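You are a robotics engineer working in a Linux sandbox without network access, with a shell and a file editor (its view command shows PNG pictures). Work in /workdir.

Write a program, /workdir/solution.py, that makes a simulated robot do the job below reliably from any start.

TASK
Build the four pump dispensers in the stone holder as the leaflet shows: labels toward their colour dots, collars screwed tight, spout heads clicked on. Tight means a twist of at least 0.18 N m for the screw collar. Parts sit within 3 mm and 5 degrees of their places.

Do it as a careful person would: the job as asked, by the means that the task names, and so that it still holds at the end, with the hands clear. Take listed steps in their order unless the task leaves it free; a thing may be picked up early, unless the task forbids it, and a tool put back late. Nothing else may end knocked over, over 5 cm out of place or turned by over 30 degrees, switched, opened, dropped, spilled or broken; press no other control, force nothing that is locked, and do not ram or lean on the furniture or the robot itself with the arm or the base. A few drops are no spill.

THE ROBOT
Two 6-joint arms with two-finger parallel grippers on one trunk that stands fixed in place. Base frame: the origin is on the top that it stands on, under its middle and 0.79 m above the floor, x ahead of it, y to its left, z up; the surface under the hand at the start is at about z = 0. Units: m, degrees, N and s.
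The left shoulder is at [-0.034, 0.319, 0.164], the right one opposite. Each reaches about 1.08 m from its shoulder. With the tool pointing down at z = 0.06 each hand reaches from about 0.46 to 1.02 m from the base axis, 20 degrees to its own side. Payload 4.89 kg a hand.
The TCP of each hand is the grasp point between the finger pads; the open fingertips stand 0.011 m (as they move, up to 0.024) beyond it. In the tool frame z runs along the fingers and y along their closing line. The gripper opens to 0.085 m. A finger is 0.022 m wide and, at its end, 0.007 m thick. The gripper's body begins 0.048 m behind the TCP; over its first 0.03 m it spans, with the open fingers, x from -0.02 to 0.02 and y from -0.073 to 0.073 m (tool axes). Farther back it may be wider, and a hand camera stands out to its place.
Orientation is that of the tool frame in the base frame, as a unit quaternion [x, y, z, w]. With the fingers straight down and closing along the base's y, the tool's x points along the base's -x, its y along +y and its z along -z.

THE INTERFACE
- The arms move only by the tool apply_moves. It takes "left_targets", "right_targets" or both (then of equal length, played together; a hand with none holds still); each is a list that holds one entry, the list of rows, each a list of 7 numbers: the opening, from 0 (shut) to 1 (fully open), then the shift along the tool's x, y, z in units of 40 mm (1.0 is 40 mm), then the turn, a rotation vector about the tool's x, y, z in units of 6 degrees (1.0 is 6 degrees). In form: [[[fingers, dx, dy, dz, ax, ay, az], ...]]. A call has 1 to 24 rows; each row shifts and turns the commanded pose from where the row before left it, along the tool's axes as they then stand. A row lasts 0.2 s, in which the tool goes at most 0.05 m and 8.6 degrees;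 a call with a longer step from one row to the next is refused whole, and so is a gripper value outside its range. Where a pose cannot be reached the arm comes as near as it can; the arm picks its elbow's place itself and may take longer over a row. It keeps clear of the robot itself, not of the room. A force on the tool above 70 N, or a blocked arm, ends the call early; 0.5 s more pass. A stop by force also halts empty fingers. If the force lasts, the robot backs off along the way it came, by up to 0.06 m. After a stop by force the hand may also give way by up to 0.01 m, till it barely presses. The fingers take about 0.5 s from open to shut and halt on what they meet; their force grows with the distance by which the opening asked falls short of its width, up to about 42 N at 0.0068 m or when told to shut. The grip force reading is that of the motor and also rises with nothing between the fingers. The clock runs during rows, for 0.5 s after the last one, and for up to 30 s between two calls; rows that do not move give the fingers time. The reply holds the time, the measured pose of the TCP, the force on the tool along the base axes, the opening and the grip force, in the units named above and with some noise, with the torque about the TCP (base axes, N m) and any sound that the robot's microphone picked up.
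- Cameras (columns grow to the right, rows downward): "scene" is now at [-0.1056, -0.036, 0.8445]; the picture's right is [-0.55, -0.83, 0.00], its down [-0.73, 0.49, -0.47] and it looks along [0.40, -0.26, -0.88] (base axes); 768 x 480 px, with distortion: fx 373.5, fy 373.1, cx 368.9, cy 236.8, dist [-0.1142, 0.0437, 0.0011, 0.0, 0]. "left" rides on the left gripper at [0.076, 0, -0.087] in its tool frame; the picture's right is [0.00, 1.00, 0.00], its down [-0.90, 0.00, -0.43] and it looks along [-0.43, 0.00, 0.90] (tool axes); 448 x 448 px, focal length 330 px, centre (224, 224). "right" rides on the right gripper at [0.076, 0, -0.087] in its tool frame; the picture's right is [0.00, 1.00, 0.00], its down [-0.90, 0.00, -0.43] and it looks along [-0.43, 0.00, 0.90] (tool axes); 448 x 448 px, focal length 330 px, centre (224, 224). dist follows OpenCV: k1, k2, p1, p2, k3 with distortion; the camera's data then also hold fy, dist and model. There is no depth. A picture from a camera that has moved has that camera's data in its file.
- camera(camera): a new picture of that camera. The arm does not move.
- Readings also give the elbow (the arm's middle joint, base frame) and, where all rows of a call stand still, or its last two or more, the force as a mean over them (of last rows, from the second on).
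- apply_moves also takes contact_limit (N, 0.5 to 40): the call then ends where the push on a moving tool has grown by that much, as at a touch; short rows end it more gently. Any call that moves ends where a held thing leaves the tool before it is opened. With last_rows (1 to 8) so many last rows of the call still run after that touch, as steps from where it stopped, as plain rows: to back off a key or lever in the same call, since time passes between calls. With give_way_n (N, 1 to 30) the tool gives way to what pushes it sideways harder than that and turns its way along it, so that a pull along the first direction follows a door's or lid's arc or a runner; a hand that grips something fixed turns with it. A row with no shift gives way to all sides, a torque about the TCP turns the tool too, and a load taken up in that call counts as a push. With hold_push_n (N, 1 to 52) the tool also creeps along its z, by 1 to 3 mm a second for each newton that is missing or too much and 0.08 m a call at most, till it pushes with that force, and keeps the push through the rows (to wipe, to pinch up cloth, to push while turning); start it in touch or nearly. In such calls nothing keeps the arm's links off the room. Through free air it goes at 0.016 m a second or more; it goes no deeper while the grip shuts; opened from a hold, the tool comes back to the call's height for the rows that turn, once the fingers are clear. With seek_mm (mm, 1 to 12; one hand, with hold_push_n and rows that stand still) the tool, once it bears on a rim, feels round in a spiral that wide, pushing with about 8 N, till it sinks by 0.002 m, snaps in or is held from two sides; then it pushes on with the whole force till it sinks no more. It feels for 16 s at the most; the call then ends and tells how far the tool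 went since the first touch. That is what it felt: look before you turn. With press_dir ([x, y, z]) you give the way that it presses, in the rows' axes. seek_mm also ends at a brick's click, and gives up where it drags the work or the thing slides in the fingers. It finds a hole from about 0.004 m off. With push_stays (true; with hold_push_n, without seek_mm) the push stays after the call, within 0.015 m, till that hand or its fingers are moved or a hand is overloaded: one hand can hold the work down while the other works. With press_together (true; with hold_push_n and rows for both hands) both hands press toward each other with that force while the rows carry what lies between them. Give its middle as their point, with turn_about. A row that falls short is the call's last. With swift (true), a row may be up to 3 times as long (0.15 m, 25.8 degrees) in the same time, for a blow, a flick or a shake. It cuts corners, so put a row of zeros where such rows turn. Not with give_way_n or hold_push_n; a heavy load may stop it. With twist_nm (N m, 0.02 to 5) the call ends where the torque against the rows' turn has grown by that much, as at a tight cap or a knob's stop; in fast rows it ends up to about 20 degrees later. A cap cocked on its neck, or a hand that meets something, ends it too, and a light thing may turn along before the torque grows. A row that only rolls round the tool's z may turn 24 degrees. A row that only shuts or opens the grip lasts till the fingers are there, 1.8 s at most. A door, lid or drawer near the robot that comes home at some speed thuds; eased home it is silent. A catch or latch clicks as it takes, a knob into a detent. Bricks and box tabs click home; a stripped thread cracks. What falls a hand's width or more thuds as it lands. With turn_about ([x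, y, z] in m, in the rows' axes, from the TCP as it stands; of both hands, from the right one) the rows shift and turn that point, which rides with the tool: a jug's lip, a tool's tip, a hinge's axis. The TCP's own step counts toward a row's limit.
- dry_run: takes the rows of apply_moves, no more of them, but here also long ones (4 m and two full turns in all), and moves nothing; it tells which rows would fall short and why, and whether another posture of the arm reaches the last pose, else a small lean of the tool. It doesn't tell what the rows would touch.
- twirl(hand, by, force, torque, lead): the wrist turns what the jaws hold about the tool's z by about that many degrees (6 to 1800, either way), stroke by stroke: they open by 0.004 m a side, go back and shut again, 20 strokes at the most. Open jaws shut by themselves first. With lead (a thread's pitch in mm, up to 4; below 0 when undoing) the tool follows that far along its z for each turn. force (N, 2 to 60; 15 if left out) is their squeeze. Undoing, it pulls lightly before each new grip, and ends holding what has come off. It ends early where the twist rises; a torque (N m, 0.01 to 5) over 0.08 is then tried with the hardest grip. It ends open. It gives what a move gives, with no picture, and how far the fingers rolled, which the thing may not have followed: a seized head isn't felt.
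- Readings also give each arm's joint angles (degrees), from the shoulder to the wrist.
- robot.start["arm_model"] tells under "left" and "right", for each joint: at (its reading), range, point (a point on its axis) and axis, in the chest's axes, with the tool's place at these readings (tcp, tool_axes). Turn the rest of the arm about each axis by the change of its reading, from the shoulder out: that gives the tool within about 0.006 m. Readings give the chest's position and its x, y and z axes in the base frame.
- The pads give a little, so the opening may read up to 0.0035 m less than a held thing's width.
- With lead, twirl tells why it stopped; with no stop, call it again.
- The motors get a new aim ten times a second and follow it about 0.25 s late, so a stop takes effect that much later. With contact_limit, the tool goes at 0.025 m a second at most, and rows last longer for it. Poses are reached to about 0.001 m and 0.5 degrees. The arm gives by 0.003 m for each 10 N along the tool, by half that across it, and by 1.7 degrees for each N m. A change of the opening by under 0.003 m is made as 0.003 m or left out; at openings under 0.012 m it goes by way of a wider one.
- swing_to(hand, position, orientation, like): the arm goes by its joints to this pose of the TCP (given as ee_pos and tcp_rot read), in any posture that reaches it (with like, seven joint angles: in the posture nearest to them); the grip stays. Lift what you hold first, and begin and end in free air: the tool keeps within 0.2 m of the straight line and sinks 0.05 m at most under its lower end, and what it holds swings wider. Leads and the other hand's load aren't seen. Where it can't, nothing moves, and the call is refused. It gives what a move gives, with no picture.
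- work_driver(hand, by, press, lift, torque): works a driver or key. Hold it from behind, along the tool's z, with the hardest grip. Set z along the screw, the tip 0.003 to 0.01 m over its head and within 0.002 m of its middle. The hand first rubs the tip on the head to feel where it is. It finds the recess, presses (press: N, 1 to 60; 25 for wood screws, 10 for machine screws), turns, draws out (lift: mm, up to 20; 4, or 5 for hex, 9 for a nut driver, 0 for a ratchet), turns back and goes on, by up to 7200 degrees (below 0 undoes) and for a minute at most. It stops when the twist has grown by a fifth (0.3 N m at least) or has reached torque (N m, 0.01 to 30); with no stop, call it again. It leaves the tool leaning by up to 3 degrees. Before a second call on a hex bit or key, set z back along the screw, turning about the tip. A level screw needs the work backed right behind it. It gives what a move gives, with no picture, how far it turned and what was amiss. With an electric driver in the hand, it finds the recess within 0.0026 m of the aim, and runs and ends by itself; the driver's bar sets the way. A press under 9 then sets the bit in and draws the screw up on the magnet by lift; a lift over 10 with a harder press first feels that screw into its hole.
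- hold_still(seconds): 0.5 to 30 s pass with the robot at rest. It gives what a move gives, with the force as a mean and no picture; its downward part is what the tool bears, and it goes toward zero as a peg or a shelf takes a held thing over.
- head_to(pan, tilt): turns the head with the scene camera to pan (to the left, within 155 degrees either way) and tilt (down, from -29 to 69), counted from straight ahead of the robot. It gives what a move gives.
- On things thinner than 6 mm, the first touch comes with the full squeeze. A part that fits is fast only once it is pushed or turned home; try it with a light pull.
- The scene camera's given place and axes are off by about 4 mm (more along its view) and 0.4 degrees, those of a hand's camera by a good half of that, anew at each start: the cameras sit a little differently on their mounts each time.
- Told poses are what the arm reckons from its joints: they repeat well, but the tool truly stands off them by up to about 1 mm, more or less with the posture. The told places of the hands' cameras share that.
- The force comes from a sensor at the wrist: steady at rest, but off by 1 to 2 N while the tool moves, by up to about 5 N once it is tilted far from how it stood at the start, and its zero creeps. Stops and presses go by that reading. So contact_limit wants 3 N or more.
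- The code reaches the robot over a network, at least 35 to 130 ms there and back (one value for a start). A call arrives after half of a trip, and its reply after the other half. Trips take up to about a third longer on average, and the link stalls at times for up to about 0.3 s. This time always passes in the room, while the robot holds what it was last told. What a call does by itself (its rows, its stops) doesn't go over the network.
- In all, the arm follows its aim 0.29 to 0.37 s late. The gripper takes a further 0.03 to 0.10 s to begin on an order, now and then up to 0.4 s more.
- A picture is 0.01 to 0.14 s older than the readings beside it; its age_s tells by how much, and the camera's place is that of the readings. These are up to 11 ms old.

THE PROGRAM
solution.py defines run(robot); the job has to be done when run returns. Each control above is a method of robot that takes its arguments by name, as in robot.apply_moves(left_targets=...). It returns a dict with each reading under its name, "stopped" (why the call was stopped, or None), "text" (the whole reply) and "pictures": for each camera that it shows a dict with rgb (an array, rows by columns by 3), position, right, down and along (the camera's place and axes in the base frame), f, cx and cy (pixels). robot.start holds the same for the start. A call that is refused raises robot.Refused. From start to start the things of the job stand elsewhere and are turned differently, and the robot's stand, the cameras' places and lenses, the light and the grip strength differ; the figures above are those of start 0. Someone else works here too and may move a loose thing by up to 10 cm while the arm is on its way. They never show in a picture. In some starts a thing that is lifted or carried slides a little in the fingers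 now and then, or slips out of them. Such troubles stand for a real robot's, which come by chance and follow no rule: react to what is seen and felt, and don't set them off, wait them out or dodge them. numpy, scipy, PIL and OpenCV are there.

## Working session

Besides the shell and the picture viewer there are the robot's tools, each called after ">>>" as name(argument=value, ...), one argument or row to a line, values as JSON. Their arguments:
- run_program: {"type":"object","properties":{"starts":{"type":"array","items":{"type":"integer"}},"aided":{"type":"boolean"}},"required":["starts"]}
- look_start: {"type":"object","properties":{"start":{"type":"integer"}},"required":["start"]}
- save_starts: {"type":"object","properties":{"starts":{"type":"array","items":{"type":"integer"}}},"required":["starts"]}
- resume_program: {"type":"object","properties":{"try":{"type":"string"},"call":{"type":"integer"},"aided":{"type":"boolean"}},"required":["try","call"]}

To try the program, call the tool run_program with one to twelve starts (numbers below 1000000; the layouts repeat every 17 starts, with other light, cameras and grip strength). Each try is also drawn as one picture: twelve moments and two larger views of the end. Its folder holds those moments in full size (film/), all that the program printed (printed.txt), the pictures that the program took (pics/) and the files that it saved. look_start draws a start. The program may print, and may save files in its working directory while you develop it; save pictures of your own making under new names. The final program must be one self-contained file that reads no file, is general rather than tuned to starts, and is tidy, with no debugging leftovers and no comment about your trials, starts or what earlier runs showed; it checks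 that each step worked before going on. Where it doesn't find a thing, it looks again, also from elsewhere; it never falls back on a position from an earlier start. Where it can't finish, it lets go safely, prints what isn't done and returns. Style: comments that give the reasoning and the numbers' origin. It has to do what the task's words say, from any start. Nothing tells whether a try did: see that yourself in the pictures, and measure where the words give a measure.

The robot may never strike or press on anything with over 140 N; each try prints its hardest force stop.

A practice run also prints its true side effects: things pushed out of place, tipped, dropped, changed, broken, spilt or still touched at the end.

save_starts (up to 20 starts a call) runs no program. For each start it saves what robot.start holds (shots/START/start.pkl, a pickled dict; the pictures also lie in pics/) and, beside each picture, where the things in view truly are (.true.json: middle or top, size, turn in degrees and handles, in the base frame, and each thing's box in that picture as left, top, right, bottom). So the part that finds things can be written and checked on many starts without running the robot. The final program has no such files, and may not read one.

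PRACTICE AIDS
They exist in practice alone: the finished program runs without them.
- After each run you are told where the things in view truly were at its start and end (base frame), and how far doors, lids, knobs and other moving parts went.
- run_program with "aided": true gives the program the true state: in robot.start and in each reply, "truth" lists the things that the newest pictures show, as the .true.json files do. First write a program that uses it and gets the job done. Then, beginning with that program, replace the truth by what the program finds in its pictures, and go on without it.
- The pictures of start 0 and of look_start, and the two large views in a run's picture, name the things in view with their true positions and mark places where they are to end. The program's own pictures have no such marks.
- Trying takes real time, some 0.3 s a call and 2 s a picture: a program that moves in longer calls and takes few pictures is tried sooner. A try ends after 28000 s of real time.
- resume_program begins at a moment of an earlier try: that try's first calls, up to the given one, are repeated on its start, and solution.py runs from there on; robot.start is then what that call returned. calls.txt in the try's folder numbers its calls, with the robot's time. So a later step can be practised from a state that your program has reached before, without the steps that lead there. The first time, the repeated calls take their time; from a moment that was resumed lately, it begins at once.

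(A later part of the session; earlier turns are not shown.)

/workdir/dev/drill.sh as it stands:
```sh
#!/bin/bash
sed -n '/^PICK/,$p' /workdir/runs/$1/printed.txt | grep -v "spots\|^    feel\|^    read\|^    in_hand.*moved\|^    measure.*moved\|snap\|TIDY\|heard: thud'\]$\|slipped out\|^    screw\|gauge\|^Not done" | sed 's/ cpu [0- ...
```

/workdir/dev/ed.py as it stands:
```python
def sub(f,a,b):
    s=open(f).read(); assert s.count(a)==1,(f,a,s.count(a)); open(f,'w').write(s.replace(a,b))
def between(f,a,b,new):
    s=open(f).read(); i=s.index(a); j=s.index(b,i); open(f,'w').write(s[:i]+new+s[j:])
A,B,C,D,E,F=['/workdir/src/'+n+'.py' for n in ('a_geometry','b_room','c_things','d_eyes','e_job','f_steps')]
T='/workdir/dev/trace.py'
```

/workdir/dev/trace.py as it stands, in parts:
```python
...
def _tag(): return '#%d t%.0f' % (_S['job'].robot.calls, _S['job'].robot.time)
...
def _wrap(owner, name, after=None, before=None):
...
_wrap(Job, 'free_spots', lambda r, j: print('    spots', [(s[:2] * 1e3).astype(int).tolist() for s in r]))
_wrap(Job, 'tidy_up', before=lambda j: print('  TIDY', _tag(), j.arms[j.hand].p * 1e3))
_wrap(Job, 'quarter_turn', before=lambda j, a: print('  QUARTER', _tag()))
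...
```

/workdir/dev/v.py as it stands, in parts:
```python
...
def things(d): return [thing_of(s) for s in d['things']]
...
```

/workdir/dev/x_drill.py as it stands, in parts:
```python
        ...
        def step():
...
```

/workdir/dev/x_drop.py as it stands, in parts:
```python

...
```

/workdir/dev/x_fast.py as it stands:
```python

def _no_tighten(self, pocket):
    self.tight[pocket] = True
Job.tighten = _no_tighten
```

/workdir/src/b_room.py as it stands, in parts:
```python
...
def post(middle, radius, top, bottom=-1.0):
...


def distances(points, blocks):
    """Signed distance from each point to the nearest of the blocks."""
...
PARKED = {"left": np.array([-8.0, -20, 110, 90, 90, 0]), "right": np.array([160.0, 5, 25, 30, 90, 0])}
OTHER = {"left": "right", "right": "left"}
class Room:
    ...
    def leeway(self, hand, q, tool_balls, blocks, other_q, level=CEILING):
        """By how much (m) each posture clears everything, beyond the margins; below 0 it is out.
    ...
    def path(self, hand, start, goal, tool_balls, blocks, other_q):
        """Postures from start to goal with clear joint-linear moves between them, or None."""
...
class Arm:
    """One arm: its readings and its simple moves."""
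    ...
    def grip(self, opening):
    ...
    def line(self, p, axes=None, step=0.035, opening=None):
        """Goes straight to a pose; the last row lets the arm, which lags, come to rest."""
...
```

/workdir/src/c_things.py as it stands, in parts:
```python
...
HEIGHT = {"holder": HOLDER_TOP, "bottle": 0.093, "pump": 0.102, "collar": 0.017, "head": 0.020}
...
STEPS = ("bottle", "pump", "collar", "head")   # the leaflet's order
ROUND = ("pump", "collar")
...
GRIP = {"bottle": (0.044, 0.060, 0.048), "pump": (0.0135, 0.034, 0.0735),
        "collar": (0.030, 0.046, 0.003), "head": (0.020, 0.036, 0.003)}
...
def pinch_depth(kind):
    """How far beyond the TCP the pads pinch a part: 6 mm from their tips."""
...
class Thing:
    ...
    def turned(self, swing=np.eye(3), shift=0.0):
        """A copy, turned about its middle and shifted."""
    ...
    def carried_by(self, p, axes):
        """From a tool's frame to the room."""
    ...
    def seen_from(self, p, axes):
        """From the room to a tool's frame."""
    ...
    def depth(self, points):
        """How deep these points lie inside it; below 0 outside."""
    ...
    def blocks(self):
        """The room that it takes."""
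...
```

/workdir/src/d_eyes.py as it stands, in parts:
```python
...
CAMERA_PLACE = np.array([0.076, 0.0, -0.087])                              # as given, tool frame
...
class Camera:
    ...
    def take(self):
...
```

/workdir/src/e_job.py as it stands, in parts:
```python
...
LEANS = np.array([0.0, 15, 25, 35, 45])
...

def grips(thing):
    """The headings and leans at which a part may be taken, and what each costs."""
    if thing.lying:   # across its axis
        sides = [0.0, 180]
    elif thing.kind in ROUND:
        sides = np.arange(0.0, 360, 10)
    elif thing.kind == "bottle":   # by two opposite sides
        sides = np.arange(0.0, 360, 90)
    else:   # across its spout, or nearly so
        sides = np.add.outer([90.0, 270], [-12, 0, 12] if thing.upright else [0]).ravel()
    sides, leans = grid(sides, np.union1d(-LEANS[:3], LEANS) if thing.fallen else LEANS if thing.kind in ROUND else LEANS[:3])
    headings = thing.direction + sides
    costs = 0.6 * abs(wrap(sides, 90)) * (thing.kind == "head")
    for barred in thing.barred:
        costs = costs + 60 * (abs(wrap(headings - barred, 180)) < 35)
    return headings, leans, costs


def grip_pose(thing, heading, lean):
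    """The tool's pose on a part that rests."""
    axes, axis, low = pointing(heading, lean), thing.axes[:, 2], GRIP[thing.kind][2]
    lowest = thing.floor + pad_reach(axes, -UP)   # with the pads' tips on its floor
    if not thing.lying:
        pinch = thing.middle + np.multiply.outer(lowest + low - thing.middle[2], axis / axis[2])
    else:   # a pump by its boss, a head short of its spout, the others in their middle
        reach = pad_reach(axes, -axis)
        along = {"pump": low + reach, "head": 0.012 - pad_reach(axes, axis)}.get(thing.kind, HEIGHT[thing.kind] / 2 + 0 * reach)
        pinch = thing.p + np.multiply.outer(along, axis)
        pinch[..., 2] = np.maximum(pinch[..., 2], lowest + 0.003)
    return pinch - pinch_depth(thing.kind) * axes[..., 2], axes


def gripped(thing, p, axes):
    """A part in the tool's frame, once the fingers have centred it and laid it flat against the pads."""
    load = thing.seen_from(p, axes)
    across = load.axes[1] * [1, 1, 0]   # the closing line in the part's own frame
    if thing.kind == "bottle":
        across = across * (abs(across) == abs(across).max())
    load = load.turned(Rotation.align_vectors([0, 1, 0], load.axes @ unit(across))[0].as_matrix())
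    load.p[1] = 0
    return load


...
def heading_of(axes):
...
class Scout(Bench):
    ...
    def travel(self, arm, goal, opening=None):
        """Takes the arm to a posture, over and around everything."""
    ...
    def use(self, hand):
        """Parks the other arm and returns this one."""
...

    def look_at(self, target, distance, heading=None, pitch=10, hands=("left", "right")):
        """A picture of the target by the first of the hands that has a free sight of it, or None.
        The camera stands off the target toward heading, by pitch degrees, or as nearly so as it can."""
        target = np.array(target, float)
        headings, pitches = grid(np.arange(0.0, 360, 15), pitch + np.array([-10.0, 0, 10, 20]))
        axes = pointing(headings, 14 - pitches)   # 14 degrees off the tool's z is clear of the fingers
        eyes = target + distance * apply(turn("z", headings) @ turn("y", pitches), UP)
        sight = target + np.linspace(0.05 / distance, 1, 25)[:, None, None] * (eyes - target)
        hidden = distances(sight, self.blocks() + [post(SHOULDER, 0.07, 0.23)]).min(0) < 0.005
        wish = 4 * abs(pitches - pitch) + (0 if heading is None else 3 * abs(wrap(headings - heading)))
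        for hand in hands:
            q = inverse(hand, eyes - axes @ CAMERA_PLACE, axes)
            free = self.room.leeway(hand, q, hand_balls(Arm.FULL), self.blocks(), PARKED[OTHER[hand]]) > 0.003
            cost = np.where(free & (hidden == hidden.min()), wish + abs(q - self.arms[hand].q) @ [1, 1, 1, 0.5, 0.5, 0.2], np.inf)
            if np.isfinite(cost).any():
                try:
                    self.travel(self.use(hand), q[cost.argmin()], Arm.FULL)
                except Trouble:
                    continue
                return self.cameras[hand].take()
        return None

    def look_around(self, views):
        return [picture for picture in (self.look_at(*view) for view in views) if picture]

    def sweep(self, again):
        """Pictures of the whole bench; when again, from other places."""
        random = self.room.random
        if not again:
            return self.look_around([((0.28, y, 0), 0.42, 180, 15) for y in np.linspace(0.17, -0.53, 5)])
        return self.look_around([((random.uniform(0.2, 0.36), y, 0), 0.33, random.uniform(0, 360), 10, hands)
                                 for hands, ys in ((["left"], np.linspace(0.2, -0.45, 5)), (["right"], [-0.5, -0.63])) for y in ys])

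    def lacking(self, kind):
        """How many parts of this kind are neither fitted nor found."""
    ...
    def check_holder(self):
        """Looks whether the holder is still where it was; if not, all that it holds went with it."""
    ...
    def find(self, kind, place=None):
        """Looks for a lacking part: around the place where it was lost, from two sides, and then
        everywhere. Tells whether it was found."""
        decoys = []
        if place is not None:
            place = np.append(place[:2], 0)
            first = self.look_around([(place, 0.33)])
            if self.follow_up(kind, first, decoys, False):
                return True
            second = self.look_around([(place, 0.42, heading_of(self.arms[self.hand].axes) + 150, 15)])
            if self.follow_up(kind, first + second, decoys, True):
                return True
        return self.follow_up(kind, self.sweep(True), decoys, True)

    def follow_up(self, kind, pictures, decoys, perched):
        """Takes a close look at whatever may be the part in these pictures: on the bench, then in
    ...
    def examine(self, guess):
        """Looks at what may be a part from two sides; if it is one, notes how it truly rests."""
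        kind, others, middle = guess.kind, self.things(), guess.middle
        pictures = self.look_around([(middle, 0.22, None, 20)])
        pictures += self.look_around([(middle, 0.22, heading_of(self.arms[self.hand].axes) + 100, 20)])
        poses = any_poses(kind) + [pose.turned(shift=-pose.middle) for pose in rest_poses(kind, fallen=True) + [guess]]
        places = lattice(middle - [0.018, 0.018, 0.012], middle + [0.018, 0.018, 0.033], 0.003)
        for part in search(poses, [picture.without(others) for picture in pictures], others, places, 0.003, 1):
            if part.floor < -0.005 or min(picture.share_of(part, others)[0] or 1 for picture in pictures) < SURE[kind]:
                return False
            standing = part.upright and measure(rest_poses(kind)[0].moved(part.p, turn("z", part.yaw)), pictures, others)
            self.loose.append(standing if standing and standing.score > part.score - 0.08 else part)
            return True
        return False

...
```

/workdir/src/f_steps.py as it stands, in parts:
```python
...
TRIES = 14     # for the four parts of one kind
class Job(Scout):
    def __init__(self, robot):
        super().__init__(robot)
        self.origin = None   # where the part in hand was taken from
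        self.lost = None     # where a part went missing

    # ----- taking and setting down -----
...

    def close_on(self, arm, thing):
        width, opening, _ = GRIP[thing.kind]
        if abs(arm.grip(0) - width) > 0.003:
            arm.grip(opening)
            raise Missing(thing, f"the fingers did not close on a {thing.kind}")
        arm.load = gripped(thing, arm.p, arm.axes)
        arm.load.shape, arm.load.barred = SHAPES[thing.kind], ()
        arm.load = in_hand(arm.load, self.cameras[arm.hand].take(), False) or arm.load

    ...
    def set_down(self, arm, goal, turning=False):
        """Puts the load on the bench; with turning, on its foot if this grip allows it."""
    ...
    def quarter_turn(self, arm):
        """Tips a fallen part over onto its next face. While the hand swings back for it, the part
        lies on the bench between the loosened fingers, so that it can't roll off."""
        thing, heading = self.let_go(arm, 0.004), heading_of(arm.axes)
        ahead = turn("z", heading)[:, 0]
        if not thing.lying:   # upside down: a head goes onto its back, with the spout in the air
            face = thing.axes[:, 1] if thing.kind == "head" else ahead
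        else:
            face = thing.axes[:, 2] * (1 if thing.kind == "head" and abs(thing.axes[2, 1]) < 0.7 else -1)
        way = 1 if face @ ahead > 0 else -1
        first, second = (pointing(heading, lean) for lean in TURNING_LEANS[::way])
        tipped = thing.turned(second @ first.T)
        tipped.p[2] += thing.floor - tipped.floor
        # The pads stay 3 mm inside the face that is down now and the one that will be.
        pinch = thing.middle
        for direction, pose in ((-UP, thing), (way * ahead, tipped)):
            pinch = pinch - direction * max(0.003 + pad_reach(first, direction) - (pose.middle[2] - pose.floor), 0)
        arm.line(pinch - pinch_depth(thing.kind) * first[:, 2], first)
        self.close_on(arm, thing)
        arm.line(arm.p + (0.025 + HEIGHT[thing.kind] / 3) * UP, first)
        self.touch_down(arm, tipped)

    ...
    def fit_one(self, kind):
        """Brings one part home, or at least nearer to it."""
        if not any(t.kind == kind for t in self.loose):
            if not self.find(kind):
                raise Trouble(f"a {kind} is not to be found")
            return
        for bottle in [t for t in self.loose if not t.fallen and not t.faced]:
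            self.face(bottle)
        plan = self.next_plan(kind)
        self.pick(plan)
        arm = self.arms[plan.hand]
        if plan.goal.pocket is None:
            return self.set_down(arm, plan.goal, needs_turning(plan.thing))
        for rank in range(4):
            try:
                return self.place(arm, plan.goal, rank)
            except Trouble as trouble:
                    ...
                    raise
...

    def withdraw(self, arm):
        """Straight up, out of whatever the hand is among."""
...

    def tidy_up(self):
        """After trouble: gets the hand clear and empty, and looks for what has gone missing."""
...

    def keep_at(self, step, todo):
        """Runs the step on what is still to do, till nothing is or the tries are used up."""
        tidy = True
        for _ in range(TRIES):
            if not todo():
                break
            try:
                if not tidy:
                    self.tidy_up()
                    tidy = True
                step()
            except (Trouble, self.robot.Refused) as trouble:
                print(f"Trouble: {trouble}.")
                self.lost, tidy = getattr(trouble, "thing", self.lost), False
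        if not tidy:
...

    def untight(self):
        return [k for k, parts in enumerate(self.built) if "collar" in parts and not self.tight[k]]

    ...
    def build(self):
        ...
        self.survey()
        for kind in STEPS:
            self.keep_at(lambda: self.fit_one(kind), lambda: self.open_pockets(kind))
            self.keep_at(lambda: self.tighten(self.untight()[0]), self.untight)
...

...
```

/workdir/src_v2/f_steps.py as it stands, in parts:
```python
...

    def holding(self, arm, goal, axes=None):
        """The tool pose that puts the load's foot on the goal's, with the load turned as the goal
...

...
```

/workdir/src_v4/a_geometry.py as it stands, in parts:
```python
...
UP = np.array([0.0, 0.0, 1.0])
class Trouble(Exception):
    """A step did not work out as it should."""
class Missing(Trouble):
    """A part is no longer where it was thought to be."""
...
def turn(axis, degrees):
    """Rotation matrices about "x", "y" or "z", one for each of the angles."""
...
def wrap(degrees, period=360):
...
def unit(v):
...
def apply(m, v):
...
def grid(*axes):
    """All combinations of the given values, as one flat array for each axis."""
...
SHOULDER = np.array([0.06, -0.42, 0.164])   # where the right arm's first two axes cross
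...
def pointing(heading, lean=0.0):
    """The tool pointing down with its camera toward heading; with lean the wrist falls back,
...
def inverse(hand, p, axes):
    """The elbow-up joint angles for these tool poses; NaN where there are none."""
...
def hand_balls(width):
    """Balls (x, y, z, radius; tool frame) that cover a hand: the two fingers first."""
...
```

View /workdir/tmp/m1.png

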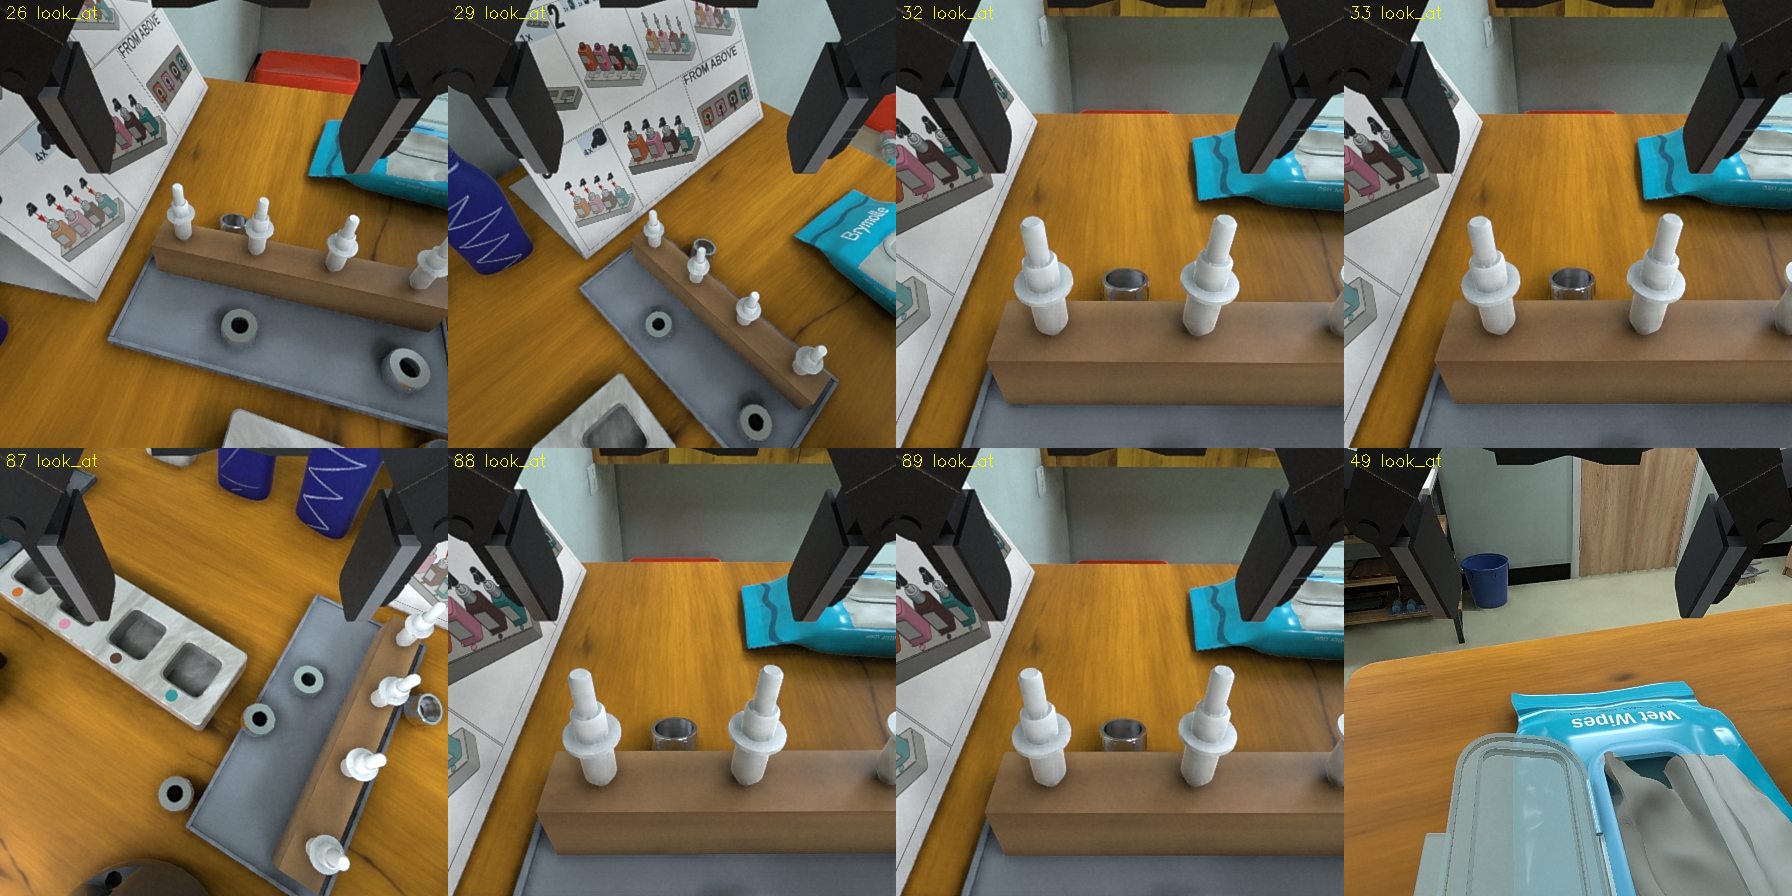

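```bash
cd /workdir; python3 - <<'E'
import sys; sys.path.insert(0,'/workdir/dev')
from ed import *
between(E,"    def look_at(","    def look_around(",'''    def look_at(self, target, distance, heading=None, pitch=10, aside=0, hands=OTHER):
        """A picture of the target by the hand that best gets a free sight of it, or None. The camera
        stands off the target by pitch degrees, toward heading or so far aside of it, as nearly as it can."""
        target = np.array(target, float)
        headings, pitches = grid(np.arange(0.0, 360, 15), pitch + np.array([-10.0, 0, 10, 20]))
        axes = pointing(headings, 14 - pitches)   # 14 degrees off the tool's z is clear of the fingers
        eyes = target + distance * apply(turn("z", headings) @ turn("y", pitches), UP)
        screens = [b for t in self.things() if t.depth(target) < -0.003 for b in t.blocks()] + [post(SHOULDER, 0.07, 0.23)]
        sight = target + np.linspace(0.02 / distance, 1, 40)[:, None, None] * (eyes - target)
        wish = 4 * abs(pitches - pitch) + 500 * (distances(sight, screens).min(0) < 0.008)
        if heading is not None:
            wish += 4 * abs(abs(wrap(headings - heading)) - aside)
        options = []
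        for hand in hands:
            q = inverse(hand, eyes - axes @ CAMERA_PLACE, axes)
            free = self.room.leeway(hand, q, hand_balls(Arm.FULL), self.blocks(), PARKED[OTHER[hand]]) > 0.003
            cost = wish + abs(q - self.arms[hand].q) @ [1, 1, 1, 0.5, 0.5, 0.2] + 100 * (hand != self.hand)
            options += [(cost[i], hand, q[i]) for i in np.flatnonzero(free)]
        options.sort(key=lambda option: option[0])
        for _, hand, q in options[:1] + options[6:7] + [o for o in options if o[1] != options[0][1]][:1]:
            try:
                self.travel(self.use(hand), q, Arm.FULL)
            except Trouble:
                continue
            return self.cameras[hand].take()
        return None

    def look_again(self, target, distance, pitch, aside):
        """A picture of the target from another side than the last one, as a list."""
        return self.look_around([(target, distance, heading_of(self.arms[self.hand].axes), pitch, aside)])

''')
sub(E,"""((0.28, y, 0), 0.42, 180, 15) for y""","""((0.28, y, 0), 0.42, 180, 15, 0, ["left"]) for y""")
sub(E,"random.uniform(0, 360), 10, hands)","random.uniform(0, 360), 10, 0, hands)")
sub(E,"""            second = self.look_around([(place, 0.42, heading_of(self.arms[self.hand].axes) + 150, 15)])
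            if self.follow_up(kind, first + second, decoys, True):""","""            if self.follow_up(kind, first + self.look_again(place, 0.42, 20, 150), decoys, True):""")
sub(E,"""        pictures = self.look_around([(middle, 0.22, None, 20)])
        pictures += self.look_around([(middle, 0.22, heading_of(self.arms[self.hand].axes) + 100, 20)])
""","""        pictures = self.look_around([(middle, 0.22, None, 20)]) + self.look_again(middle, 0.22, 20, 110)
        if len(pictures) < 2 or np.linalg.norm(pictures[0].p - pictures[1].p) < 0.035:
            return False
""")
sub(F,"""        arm.line(pinch - pinch_depth(thing.kind) * first[:, 2], first)
""","""        if thing.kind == "head" and thing.axes[2, 1] < -0.7:
            # On its back it rolls till its spout leans out of the gap, where a swinging finger's
            # edge would topple it. So the pads first slide over the whole spout.
            arm.line(arm.p + 0.014 * thing.axes[:, 2])
        arm.line(pinch - pinch_depth(thing.kind) * first[:, 2], first)
""")
between(F,"    def keep_at(","    def untight(",'''    def keep_at(self, step, todo):
        """Runs the step on what is still to do, till nothing is or the tries are used up."""
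        failures = 0   # in a row
        for _ in range(TRIES):
            if not todo() or failures == 5:
                break
            try:
                step()
                failures = 0
            except (Trouble, self.robot.Refused) as trouble:
                failures += 1
                self.recover(trouble)

''')
between(F,"    def tidy_up(","    def keep_at(",'''    def recover(self, trouble):
        """Gets the hand clear and empty, and looks for what has gone missing. That may go wrong in its turn."""
        lost = None
        for _ in range(3):
            print(f"Trouble: {trouble}.")
            arm, lost = self.arms[self.hand], getattr(trouble, "thing", lost)
            try:
                if arm.opening == 0 and not arm.load:
                    arm.grip(min(arm.width + 0.010, Arm.FULL))
                self.withdraw(arm)
                if arm.load:
                    self.set_down(arm, self.origin)
                    self.check_holder()
                if lost and self.lacking(lost.kind):
                    self.find(lost.kind, lost.middle)
                return
            except (Trouble, self.robot.Refused) as further:
                trouble = further
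        raise Trouble(f"the hand does not get clear: {trouble}")

''')
sub(F,"""        self.lost = None     # where a part went missing
""","")
sub(F,"""        if not any(t.kind == kind for t in self.loose):
            if not self.find(kind):
                raise Trouble(f"a {kind} is not to be found")
            return
""","""        if not any(t.kind == kind for t in self.loose):
            if self.lacking(kind) and self.find(kind):
                return
            raise Trouble(f"a {kind} is not to be found")
""")
sub(T,"_wrap(Job, 'tidy_up', before=lambda j: print('  TIDY', _tag(), j.arms[j.hand].p * 1e3))","_wrap(Job, 'recover', before=lambda j, t: print('  TIDY', _tag(), j.arms[j.hand].p * 1e3))")
E
grep -n "def depth" -A3 src/c_things.py; sed -i "s/_KINDS = .*/_KINDS = ['head', 'collar', 'head', 'head', 'bottle', 'collar', 'head']/" dev/x_drill.py; dev/mk.sh dev/trace.py dev/x_fast.py dev/x_drop.py; cd /workdir; python3 - <<'E'
import sys; sys.path.insert(0,'/workdir/dev')
from v import *
t=Thing('bottle',[0.3,0,0]); print(t.depth(np.array([0.3,0,0.05])))
E
```

```text
159:    def depth(self, points):
160-        """How deep these points lie inside it; below 0 outside."""
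161-        return -distances((points - self.p) @ self.axes, [b for b, _ in self.shape if b[8] > b[7]])
162-
built
0.0218
```

```bash
cd /workdir; python3 - <<'E'
import sys; sys.path.insert(0,'/workdir/dev')
from ed import *
between(E,"def grips(thing):","def grip_pose(",'''def grips(thing):
    """The headings and leans at which a part may be taken, and what each costs."""
    small, other_way = thing.kind in ("collar", "head"), []   # the other way, a part can be moved but not stood up
    if thing.lying:   # across its axis, or by its ends
        sides, other_way = [0.0, 180], [90.0, 270] * small
    elif thing.kind in ROUND:
        sides = np.arange(0.0, 360, 10)
    elif thing.kind == "bottle":   # by two opposite sides
        sides = np.arange(0.0, 360, 90)
    elif thing.upright:   # across its spout, or nearly so
        sides = np.add.outer([90.0, 270], [-12, 0, 12]).ravel()
    else:   # with its spout on the bench, it is free all round
        sides, other_way = [90.0, 270], np.add.outer([0.0, 180], [-40, -20, 0, 20, 40]).ravel()
    leans = np.union1d(-LEANS[:3], LEANS) if thing.fallen else LEANS if thing.kind in ROUND else LEANS[:3]
    sides, leans = grid(np.append(sides, other_way), leans)
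    headings = thing.direction + sides
    costs = 0.6 * abs(wrap(sides, 90)) * (thing.kind == "head") + 150 * np.isin(sides, other_way)
    for barred in thing.barred:
        costs = costs + 200 * (abs(wrap(headings - barred, 180)) < 35)
    return headings, leans, costs


''')
sub(E,"""    if not thing.lying:
        pinch = thing.middle""","""    if not thing.lying:
        low += 0.005 * (thing.kind == "head" and not thing.upright)   # over its spout
        pinch = thing.middle""")
between(E,"def gripped(","def holding(",'''def by_ends(load):
    return abs(load.axes[1, 2]) > 0.7


def gripped(thing, p, axes):
    """A part in the tool's frame, once the fingers have centred it and laid it flat against the pads."""
    load = thing.seen_from(p, axes)
    across = load.axes[1] * ([0, 0, 1] if by_ends(load) else [1, 1, 0])   # the closing line in the part's frame
    if thing.kind == "bottle":
        across = across * (abs(across) == abs(across).max())
    load = load.turned(Rotation.align_vectors([0, 1, 0], load.axes @ unit(across))[0].as_matrix())
    return load.turned(shift=-load.middle * [0, 1, 0])


def can_tip(load):
    """Whether a quarter turn about the closing line brings a part nearer to standing. A head that
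    is held along its spout can only be laid on its top: the spout would be in the fingers' way."""
    return not by_ends(load) and (load.kind != "head" or abs(load.axes[1, 1]) < 0.7)


''')
E
grep -n "def set_down" -A16 src/f_steps.py
```

```text
70:    def set_down(self, arm, goal, turning=False):
71-        """Puts the load on the bench; with turning, on its foot if this grip allows it."""
72-        self.travel(arm, hover(arm.hand, goal, *holding(arm.load, goal)))
73-        self.touch_down(arm, goal)
74-        # A head that is held along its spout can only be laid on its top; the rest needs a new grip.
75-        while turning and not (goal := arm.load.carried_by(arm.p, arm.axes)).upright and (
76-                goal.lying or goal.kind != "head" or abs(arm.load.axes[1, 1]) < 0.7):
77-            self.quarter_turn(arm)
78-        thing = self.let_go(arm)
79-        arm.line(arm.p + hover_rise(thing) * UP)
80-        if not thing.fallen:
81-            self.loose.append(thing)
82-        elif not self.examine(thing):
83-            raise Missing(thing, f"a {thing.kind} did not stay where it was put")
84-
85-    def quarter_turn(self, arm):
86-        """Tips a fallen part over onto its next face. While the hand swings back for it, the part
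```

```bash
cd /workdir; python3 - <<'E'
import sys; sys.path.insert(0,'/workdir/dev')
from ed import *
between(E,"def can_tip(load):","def holding(",'''def can_tip(load, axes):
    """Whether a quarter turn about the closing line brings a load nearer to standing. A head that
    is held along its spout can only be laid on its top: the spout would be in the fingers' way."""
    thing = load.carried_by(0, axes)
    return not thing.upright and not by_ends(load) and (thing.lying or load.kind != "head" or abs(load.axes[1, 1]) < 0.7)


''')
between(F,"        # A head that is held along its spout can only","            self.quarter_turn(arm)","        while turning and can_tip(arm.load, arm.axes):\n")
between(F,"    def close_on(","        arm.load.shape, arm.load.barred",'''    def close_on(self, arm, thing):
        width, opening, _ = GRIP[thing.kind]
        load = gripped(thing, arm.p, arm.axes)
        if abs(arm.grip(0) - (HEIGHT[thing.kind] if by_ends(load) else width)) > 0.003:
            arm.grip(opening)
            raise Missing(thing, f"the fingers did not close on a {thing.kind}")
        arm.load = load
''')
sub(F,"""        for kind in STEPS:
            self.keep_at(lambda: self.fit_one""","""        for kind in STEPS * 2:   # once more for a fallen part that others had hemmed in
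            self.keep_at(lambda: self.fit_one""")
E
grep -n "def close_on" -A12 src/f_steps.py; dev/mk.sh dev/trace.py dev/x_drill.py
```

```text
48:    def close_on(self, arm, thing):
49-        width, opening, _ = GRIP[thing.kind]
50-        load = gripped(thing, arm.p, arm.axes)
51-        if abs(arm.grip(0) - (HEIGHT[thing.kind] if by_ends(load) else width)) > 0.003:
52-            arm.grip(opening)
53-            raise Missing(thing, f"the fingers did not close on a {thing.kind}")
54-        arm.load = load
55-        arm.load.shape, arm.load.barred = SHAPES[thing.kind], ()
56-        arm.load = in_hand(arm.load, self.cameras[arm.hand].take(), False) or arm.load
57-
58-    def let_go(self, arm, gap=0.010):
59-        """Opens the fingers by that much, and gives the part as it stays behind."""
60-        thing, arm.load = arm.load.carried_by(arm.p, arm.axes), None
built
```

>>> run_program(
  starts=[15,1],
  aided=true,
)

```text
start 15: the program ran to its end; ended at 1039 s after 303 calls; force stops 0; side effects: none; picture: runs/029_start15/film.png
truly, at the start (base frame, m): stone holder middle [0.332, -0.159, 0.016], turned 7.0 degrees; square bottle middle [0.42, -0.021, 0.053], turned -90.0 degrees; square bottle middle [0.343, 0.057, 0.053], turned -90.0 degrees; square bottle middle [0.42, 0.057, 0.053], turned -90.0 degrees; square bottle middle [0.343, -0.021, 0.053], turned -90.0 degrees; dip tube pump middle [0.404, -0.493, 0.06], turned -90.0 degrees; spout head middle [0.313, 0.12, 0.01], turned 135.0 degrees; spout head middle [0.197, -0.303, 0.01], turned -66.0 degrees; screw collar middle [0.416, -0.585, 0.009], turned 178.0 degrees; spout head middle [0.187, 0.051, 0.016], turned -157.0 degrees; screw collar middle [0.404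, -0.435, 0.015], turned -90.0 degrees; spout head middle [0.27, -0.018, 0.016], turned -120.0 degrees; flip lid middle [0.535, 0.002, 0.179], turned to -0.0 degrees (shut 0.0, open 150.0); bottle cap middle [0.561, -0.124, 0.15], turned -87.0 degrees; lotion bottle middle [0.535, 0.002, 0.087], turned -90.0 degrees; wipes lid middle [0.139, -0.771, 0.055], turned to 163.2 degrees (shut 0.0, open 172.0)
truly, at the end (base frame, m): stone holder middle [0.332, -0.159, 0.016], turned 7.0 degrees; square bottle middle [0.42, 0.047, 0.028], turned 2.0 degrees; square bottle middle [0.343, 0.057, 0.053], turned -90.0 degrees; square bottle middle [0.488, -0.022, 0.022], turned -2.0 degrees; square bottle middle [0.343, -0.021, 0.053], turned -90.0 degrees; dip tube pump middle [0.206, -0.493, 0.06], turned -90.0 degrees; dip tube pump middle [0.272, -0.493, 0.06], turned -90.0 degrees; dip tube pump middle [0.338, -0.493, 0.06], turned -90.0 degrees; dip tube pump middle [0.404, -0.493, 0.06], turned -90.0 degrees; screw collar middle [0.223, -0.42, 0.015], turned -90.0 degrees; spout head middle [0.359, 0.006, 0.016], turned -120.0 degrees; screw collar middle [0.255, -0.445, 0.015], turned -33.0 degrees; spout head middle [0.197, -0.303, 0.01], turned -66.0 degrees; screw collar middle [0.416, -0.585, 0.009], turned 178.0 degrees; spout head middle [0.27, -0.051, 0.016], turned 23.0 degrees; screw collar middle [0.326, -0.381, 0.015], turned -106.0 degrees
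truly, parts that move: flip lid turns from 0 (shut) to 150 (open) degrees: -0 at the start, -0 to -0 on the way, -0 at the end; wipes lid turns from 0 (shut) to 172 (open) degrees: 163.2 at the start, 163.2 to 163.2 on the way, 163.2 at the end
 2.4 0. ] sc 0.75 ERR [-0.5 -0.4 -0.6]
DROP #263 t901 collar [ 221.6 -421.1  134.4] y0
      #264 t902 apply_moves ['heard: thud']
  TIDY #266 t905 [ 230.1 -416.2  163.1]
Trouble: a collar slipped out of the fingers.
  search collar pic[81] 8s 
      collar [ 221.3 -420.6    4.7] y-0 tilt5 sc 0.80
  search collar pic[82, 83] 14s 
      collar [ 222.6 -420.3    6.5] y-1 sc 0.82
    measure pic[82, 83] collar moved [-0.1 -0.1 -0.5] 0 sc 0.85 ERR [-0.5 -0.4 -0.5]
  EXAMINE #275 t928 collar [ 221.3 -420.6    4.7] y-0 tilt5 -> collar [ 222.5 -420.4    6. ] y-1 fallen False sc 0.82 ERR [-0.5 -0.4 -0.5]
    TRUE [([223, -420, 15], 0), ([255, -445, 15], 0), ([416, -585, 9], 0), ([326, -381, 15], 89)]
DRILL collar ok #275 t928 cpu 1000 real 1623
PICK #275 t928 right head [205.4  44.4   6. ] y42 heading 312 lean 0 cost 3 -> 1 head [ 298.6 -163.1  122.5] y7 cpu 1002 real 1625
    measure pic[84] head moved [-0.6  1.1 -0. ] -1 sc 0.89 ERR [-0.7 -0.1  0. ] 0
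    feel #279 t959 False off [-0.2 -0.6 -0.3] f [1.3 0.4 0.2] w 36.1
    measure pic[84, 85] head moved [-0.  0.  0.] -0 sc 0.83 ERR [-0.7 -0.   0. ] -0
    feel #282 t963 False off [ 0.4  0.1 -0.3] f [0.9 0.4 0. ] w 36.1
    feel #284 t966 False off [-0.5 -0.   0.1] f [0.  0.5 0.2] w 36.1
    in_hand pic86 moved [-0.2  0.   0.1] turn [ 0.3 -0.5 -0.6] sc 0.76 ERR [-0.2  0.7 -1. ] 2 truetilt 2
DROP #288 t973 head [266.2 -43.5 148.9] y27
      #289 t974 apply_moves ['heard: thud']
  TIDY #291 t976 [266.3 -43.  175.8]
Trouble: a head slipped out of the fingers.
  search head pic[87] 20s 
      head [266.1 -41.3   4.4] y23 tilt3 sc 0.63
      head [301.6 -93.8  10.2] y-51 tilt88 sc 0.76
      head [367.2 232.6   2.9] y101 tilt15 sc 0.51
  search head pic[88, 89] 19s 
      head [266.  -42.5   6. ] y22 tilt3 sc 0.85
    measure pic[88, 89] head moved [-0.3  0.9  0. ] 0 sc 0.81 ERR [-0.5  0.2  0. ] -0
  EXAMINE #299 t1007 head [266.1 -41.3   4.4] y23 tilt3 -> head [265.7 -41.6   6. ] y23 fallen False sc 0.84 ERR [-0.5  0.2  0. ] -0
    TRUE [([359, 6, 16], 180), ([197, -303, 10], 0), ([270, -51, 16], 0)]
DRILL head ok #299 t1007 cpu 1046 real 1725
Not done: no bottle in place 1; no pump in place 1; no collar in place 1; no head in place 1; no bottle in place 2; no pump in place 2; no collar in place 2; no head in place 2; no bottle in place 3; no pump in place 3; no collar in place 3; no head in place 3; no bottle in place 4; no pump in place 4; no collar in place 4; no head in place 4.
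END #303 t1039 cpu 1047 real 1739

start 1: the program ran to its end; ended at 744 s after 242 calls; force stops 0; side effects: none; picture: runs/029_start1/film.png
truly, at the start (base frame, m): stone holder middle [0.297, -0.257, 0.016], turned 177.0 degrees; square bottle middle [0.42, -0.021, 0.053], turned -90.0 degrees; square bottle middle [0.281, 0.054, 0.053], turned -43.0 degrees; square bottle middle [0.42, 0.057, 0.053], turned -90.0 degrees; square bottle middle [0.343, -0.021, 0.053], turned -90.0 degrees; dip tube pump middle [0.404, -0.493, 0.06], turned -90.0 degrees; spout head middle [0.185, 0.105, 0.01], turned -17.0 degrees; screw collar middle [0.259, -0.431, 0.015], turned -123.0 degrees; spout head middle [0.221, -0.16, 0.01], turned 101.0 degrees; screw collar middle [0.405, -0.583, 0.009], turned 162.0 degrees; spout head middle [0.2, 0.034, 0.016], turned -86.0 degrees; screw collar middle [0.404, -0.435, 0.015], turned -90.0 degrees; spout head middle [0.223, -0.109, 0.01], turned -43.0 degrees; flip lid middle [0.535, 0.002, 0.179], turned to -0.0 degrees (shut 0.0, open 150.0); bottle cap middle [0.561, -0.124, 0.15], turned -87.0 degrees; lotion bottle middle [0.535, 0.002, 0.087], turned -90.0 degrees
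truly, at the end (base frame, m): stone holder middle [0.297, -0.257, 0.016], turned 177.0 degrees; square bottle middle [0.351, -0.171, 0.032], turned -98.0 degrees; square bottle middle [0.281, 0.054, 0.053], turned -43.0 degrees; square bottle middle [0.42, 0.057, 0.053], turned -90.0 degrees; square bottle middle [0.343, -0.021, 0.053], turned -90.0 degrees; dip tube pump middle [0.206, -0.493, 0.06], turned -90.0 degrees; dip tube pump middle [0.272, -0.493, 0.06], turned -90.0 degrees; dip tube pump middle [0.338, -0.493, 0.06], turned -90.0 degrees; dip tube pump middle [0.404, -0.493, 0.06], turned -90.0 degrees; screw collar middle [0.198, -0.44, 0.015], turned -5.0 degrees; spout head middle [0.193, 0.082, 0.016], turned -30.0 degrees; screw collar middle [0.259, -0.431, 0.015], turned -123.0 degrees; spout head middle [0.221, -0.159, 0.01], turned 103.0 degrees; screw collar middle [0.405, -0.583, 0.009], turned 162.0 degrees; spout head middle [0.271, -0.089, 0.008], turned -5.0 degrees; screw collar middle [0.4, -0.385, 0.009], turned -115.0 degrees
truly, parts that move: flip lid turns from 0 (shut) to 150 (open) degrees: -0 at the start, -0 to -0 on the way, -0 at the end
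TIDY #202 t622 [ 380.3 -378.5  159.8]
Trouble: a collar slipped out of the fingers.
  search collar pic[53] 7s 
      collar [ 400.9 -381.8   15.3] y-99 tilt165 sc 0.82
  search collar pic[54, 55] 10s 
      collar [ 400.2 -383.9   17.3] y0 tilt179 sc 0.87
  EXAMINE #210 t643 collar [ 400.9 -381.8   15.3] y-99 tilt165 -> collar [ 400.2 -383.9   17.3] y0 tilt179 fallen True sc 0.87 ERR [ 0.   1.1 -0.2] truetilt 180
    TRUE [([259, -431, 15], 0), ([405, -583, 9], 0), ([400, -385, 9], 180)]
    spots [[219, -12], [175, -357], [204, 32], [264, -27]]
  TIDY #212 t656 [ 279.5 -151.3  302.1]
Trouble: drill: no spot plan.
DRILL collar FAILED #213 t662 cpu 331 real 786
PICK #213 t662 left head [188.5 115.5   0.5] y-18 heading 252 lean 0 cost 3 -> 3 head [ 196.3 -251.2  122.5] y177 cpu 332 real 786
    measure pic[57] head moved [ 0.2 -0.3 -0.5] 0 sc 0.82 ERR [0.6 0.7 0. ] -1
    feel #216 t670 False off [0.6 0.5 1. ] f [ 0.   0.4 -0.7] w 36.4
    measure pic[57, 58] head moved [ 0.2 -0.6  0. ] -0 sc 0.76 ERR [ 0.9  0.2 -0. ] -1
    feel #219 t674 False off [ 0.1 -0.1 -0.2] f [0.3 0.7 0. ] w 36.4
    feel #220 t676 True off [ 0.5 -0.6  4.9] f [-0.3  0.1 -0.1] w 36.4
    in_hand pic59 moved [-0.3 -0.4 -0.1] turn [-0.1  1.  -1.1] sc 0.77 ERR [ 0.5 -0.4  0.5] 0 truetilt 1
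DROP #225 t683 head [199.7  87.1 143.6] y-32
      #226 t684 apply_moves ['heard: thud']
  TIDY #228 t686 [200.2  87.4 176.5]
Trouble: a head slipped out of the fingers.
  search head pic[60] 13s 
      head [200.   89.8   5.4] y-31 tilt9 sc 0.74
      head [209.7 266.2  13.5] y-171 tilt96 sc 0.48
      head [184.4  74.6  12.5] y-18 tilt86 sc 0.48
  search head pic[61, 62] 19s 
      head [198.8  93.3   9.4] y-103 tilt14 sc 0.81
  EXAMINE #236 t709 head [200.   89.8   5.4] y-31 tilt9 -> head [198.8  93.3   9.4] y-103 tilt14 fallen True sc 0.81 ERR [0.2 0.5 0.7] -0 truetilt 15
    TRUE [([193, 82, 16], 15), ([221, -159, 10], 0), ([271, -89, 8], 90), ([175, -114, 10], 0)]
    spots [[219, -12], [175, -357], [264, -27]]
  TIDY #238 t732 [ 281.2 -150.5  302.2]
Trouble: drill: no spot plan.
DRILL head FAILED #239 t738 cpu 372 real 873
Not done: no bottle in place 1; no pump in place 1; no collar in place 1; no head in place 1; no bottle in place 2; no pump in place 2; no collar in place 2; no head in place 2; no bottle in place 3; no pump in place 3; no collar in place 3; no head in place 3; no bottle in place 4; no pump in place 4; no collar in place 4; no head in place 4.
END #242 t744 cpu 372 real 877
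```

```bash
cd /workdir; for r in 029_start15 029_start1; do dev/drill.sh $r 200 | grep -v "^  search\|^  [a-z]* \[\|TRUE" ; grep spots runs/$r/printed.txt | cut -c1-130; echo; done
```

```text
PICK #18 t65 left head [191.3  40.6  5.8] y-156 h 114 lean 0 cost 7 -> 0 head [ 231.  -170.9  122.5] y7
DROP #29 t90 head [227.5 -98.1 159.5] y-47
  EXAMINE #40 t117 head [346.5 -89.3  14.5] y85 tilt97 -> head [350.7 -86.1  9.5] y126 tilt33 fallen True sc 0.63 ERR [-0.1 -2.4  4.3] -3 truetilt 32
PICK #42 t138 left head [350.7 -86.1  9.5] y126 tilt33 h 126 lean -0 cost 39 -> None head [ 370.  -299.7  3. ] y115
  EXAMINE #61 t179 head [ 370.6 -299.6  5.1] y116 -> head [ 370.5 -298.7  1.1] y116 tilt4 fallen True sc 0.89 ERR [0.  0.  1.7] -0
PICK #63 t194 left head [ 370.5 -298.7  1.1] y116 tilt4 h 206 lean -0 cost 3 -> None head [205.  45.3  3. ] y41
  EXAMINE #82 t233 head [205.6  45.  6.2] y41 -> head [205.4  44.4  6. ] y42 fallen False sc 0.83 ERR [ 0.1 -1.  0. ] 1
DRILL head ok #82 t233
PICK #82 t233 right collar [ 403.7 -436.4  7.3] y0 h 250 lean 0 cost 2 -> 0 collar [ 231.  -170.9  91. ] y-43
DROP #96 t284 collar [ 353.8 -281.7  143.7] y-21
  EXAMINE #107 t304 collar [ 316.9 -382.6  20.4] y-16 tilt89 -> collar [ 320.  -381.1  17.7] y-15 tilt88 fallen True sc 0.59 ERR [ 2.2 -2.3  3. ] truetilt 89
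Trouble: drill: no spot plan.
DRILL collar FAILED #110 t329
PICK #110 t329 right head [279.4 -24.5  6. ] y-120 h -30 lean 0 cost 7 -> 2 head [ 366.1 -155.4  122.5] y7
DROP #122 t355 head [320.8 -70.1 142. ] y149
  EXAMINE #133 t379 head [301.7 -93.6  11.9] y-52 tilt91 -> False
  EXAMINE #137 t398 head [367.5 180.2  12.9] y-103 tilt89 -> False
  EXAMINE #139 t411 head [ 517.8 -727.  12.9] y19 tilt90 -> False
  EXAMINE #143 t448 head [ 215.3 -461.4  35.4] y-118 tilt35 -> False
  EXAMINE #187 t655 head [450.8 -46.4  15.5] y-85 tilt99 -> False
  EXAMINE #191 t691 head [315.7 -97.5  10.7] y-147 tilt91 -> False
  EXAMINE #195 t709 head [ 217.5 -155.  31.7] y-76 tilt45 -> False
Trouble: drill: not found.
DRILL head FAILED #196 t721
PICK #196 t721 right head [306.  111.4  -0. ] y135 h 237 lean 15 cost 35 -> 2 head [ 366.1 -155.4  122.5] y7
DROP #209 t745 head [348.3  35.4 150.6] y102 tilt3
  EXAMINE #220 t766 head [314.6 -96.3  12.4] y-150 tilt81 -> False
  EXAMINE #225 t789 head [348.8  11.6  23. ] y-119 tilt175 -> head [350.3  11.7  6. ] y63 fallen False sc 0.58 ERR [0.2 1.1 0. ] -177 truetilt 180
DRILL head ok #225 t789
PICK #225 t789 right bottle [421.7  55.6  4.8] y-89 h 91 lean 0 cost 29 -> 3 bottle [ 433.7 -147.6  10. ] y7
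DROP #237 t826 bottle [440.6 -78.4 153.1] y-28
  EXAMINE #248 t846 bottle [419.7  2.5  24.8] y-90 tilt91 -> bottle [419.8  0.5  28. ] y-90 tilt90 fallen True sc 0.77 ERR [-0.4  0.  -0.1] 178 truetilt 90
Trouble: drill: no spot plan.
DRILL bottle FAILED #251 t878
PICK #251 t878 right collar [ 205.8 -436.2  7.4] y0 h 210 lean 35 cost 42 -> 1 collar [ 298.6 -163.1  91. ] y-3
DROP #263 t901 collar [ 221.6 -421.1  134.4] y0
  EXAMINE #275 t928 collar [ 221.3 -420.6  4.7] y-0 tilt5 -> collar [ 222.5 -420.4  6. ] y-1 fallen False sc 0.82 ERR [-0.5 -0.4 -0.5]
DRILL collar ok #275 t928
PICK #275 t928 right head [205.4  44.4  6. ] y42 h 312 lean 0 cost 3 -> 1 head [ 298.6 -163.1  122.5] y7
DROP #288 t973 head [266.2 -43.5 148.9] y27
  EXAMINE #299 t1007 head [266.1 -41.3  4.4] y23 tilt3 -> head [265.7 -41.6  6. ] y23 fallen False sc 0.84 ERR [-0.5  0.2  0. ] -0
DRILL head ok #299 t1007
END #303 t1039
    spots [[369, -299], [324, -299], [354, -344], [279, -284], [219, 45], [264, 60], [399, -329], [309, -344], [414, -269], [339, 
    spots [[204, 45], [294, -284], [249, 60], [160, -254], [204, 0], [414, -239], [324, -254], [294, -329], [354, -359]]
    spots [[294, -284], [384, -284], [339, -284], [160, -254], [264, 60], [399, -329], [414, -254], [204, -29]]
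    spots [[294, -284], [369, -299], [339, -269], [264, -14], [264, 60], [160, -254], [324, -314], [414, -254], [204, -29]]

PICK #18 t65 left head [210.4  35.8  5.9] y-86 h 184 lean 0 cost 8 -> 1 head [ 332.1 -258.4  122.5] y177
DROP #30 t89 head [246.3 -30.1 152.2] y-106
  EXAMINE #41 t116 head [249.5 -30.9  5.2] y-104 tilt3 -> head [249.7 -31.  6. ] y-105 fallen False sc 0.85 ERR [1.1 0.6 0. ] -1
DRILL head ok #41 t116
PICK #41 t116 right collar [ 404.  -434.4  7. ] y0 h 290 lean 0 cost 3 -> 2 collar [ 264.2 -254.8  91. ] y-103
DROP #55 t165 collar [ 380.3 -379.5  139.4] y-26
  EXAMINE #66 t188 collar [ 380.9 -380.  1. ] y-0 tilt3 -> collar [ 380.7 -379.8  0. ] y-0 fallen False sc 0.80 ERR [-0.3 -0.8 -0.5]
DRILL collar ok #66 t188
PICK #66 t188 right head [ 230.6 -100.3  -0.3] y-43 h 227 lean 0 cost 2 -> 3 head [ 196.3 -251.2  122.5] y177
DROP #78 t225 head [ 217.7 -208.  159.1] y-134
  EXAMINE #89 t256 head [ 290.9 -139.7  2.9] y-65 tilt5 -> head [ 290.7 -140.2  17.4] y115 tilt177 fallen True sc 0.70 ERR [-0.1  0.1 -2.6] -2 truetilt 180
PICK #91 t275 right head [ 290.7 -140.2  17.4] y115 tilt177 h 205 lean -0 cost 56 -> None head [ 160.  -117.6  23. ] y100 tilt180
  QUARTER #104 t317
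  QUARTER #111 t329
  EXAMINE #125 t354 head [ 161.8 -116.1  2.4] y98 -> head [ 165.  -115.6  0. ] y96 fallen False sc 0.77 ERR [-0.1 -0.6  0. ] 0
DRILL head ok #125 t354
PICK #125 t354 right head [249.7 -31.  6. ] y-105 h -15 lean 15 cost 16 -> 0 head [ 400.  -262.  122.5] y177
DROP #137 t384 head [288.7 -65.8 132.9] y-118
  EXAMINE #148 t419 head [240.9 267.7  12.3] y-156 tilt93 -> False
  EXAMINE #152 t451 head [281.3 -80.4  11.8] y-94 tilt90 -> head [281.6 -79.5  5.8] y-92 tilt90 fallen True sc 0.71 ERR [ 0.4 -0.3 -3.3] 4 truetilt 90
Trouble: drill: no spot plan.
DRILL head FAILED #155 t487
PICK #155 t487 left bottle [420.8 -20.6  7.2] y-89 h 181 lean 0 cost 12 -> 3 bottle [ 196.3 -251.2  10. ] y177
DROP #169 t517 bottle [381.3 -87.6 137.7] y-114
  EXAMINE #180 t541 bottle [ 348.2 -199.2  35. ] y264 tilt96 -> bottle [ 357.5 -126.2  21.6] y82 tilt76 fallen True sc 0.74 ERR [0.6 0.  0.7] 90 truetilt 76
Trouble: drill: no spot plan.
DRILL bottle FAILED #183 t585
PICK #183 t585 left collar [ 198.4 -438.7  8.9] y0 h 230 lean 25 cost 26 -> 3 collar [ 196.3 -251.2  91. ] y-113
  #186 t593 apply_moves ["left hand out of reach, approached as far as the arm can: row 17 (row 17: the arm would meet the robot's body;"]
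Trouble: the left arm does not get where it should.
PICK #187 t595 left collar [ 380.7 -379.8  0. ] y-0 h 120 lean 0 cost 0 -> 2 collar [ 264.2 -254.8  91. ] y-3
DROP #199 t619 collar [ 380.1 -379.2  128.6] y0
  EXAMINE #210 t643 collar [ 400.9 -381.8  15.3] y-99 tilt165 -> collar [ 400.2 -383.9  17.3] y0 tilt179 fallen True sc 0.87 ERR [ 0.  1.1 -0.2] truetilt 180
Trouble: drill: no spot plan.
DRILL collar FAILED #213 t662
PICK #213 t662 left head [188.5 115.5  0.5] y-18 h 252 lean 0 cost 3 -> 3 head [ 196.3 -251.2  122.5] y177
DROP #225 t683 head [199.7  87.1 143.6] y-32
  EXAMINE #236 t709 head [200.  89.8  5.4] y-31 tilt9 -> head [198.8  93.3  9.4] y-103 tilt14 fallen True sc 0.81 ERR [0.2 0.5 0.7] -0 truetilt 15
Trouble: drill: no spot plan.
DRILL head FAILED #239 t738
END #242 t744
    spots [[399, -132], [160, -117], [204, 32], [354, -117], [369, -162], [204, -102], [175, -342]]
    spots [[399, -132], [204, -12], [354, -132], [324, -162], [249, -12], [204, 32], [160, -342]]
    spots [[219, -12], [160, -342], [264, -27], [204, 32], [204, -342]]
    spots [[219, -12], [175, -357], [204, 32], [264, -27]]
    spots [[219, -12], [175, -357], [264, -27]]
```

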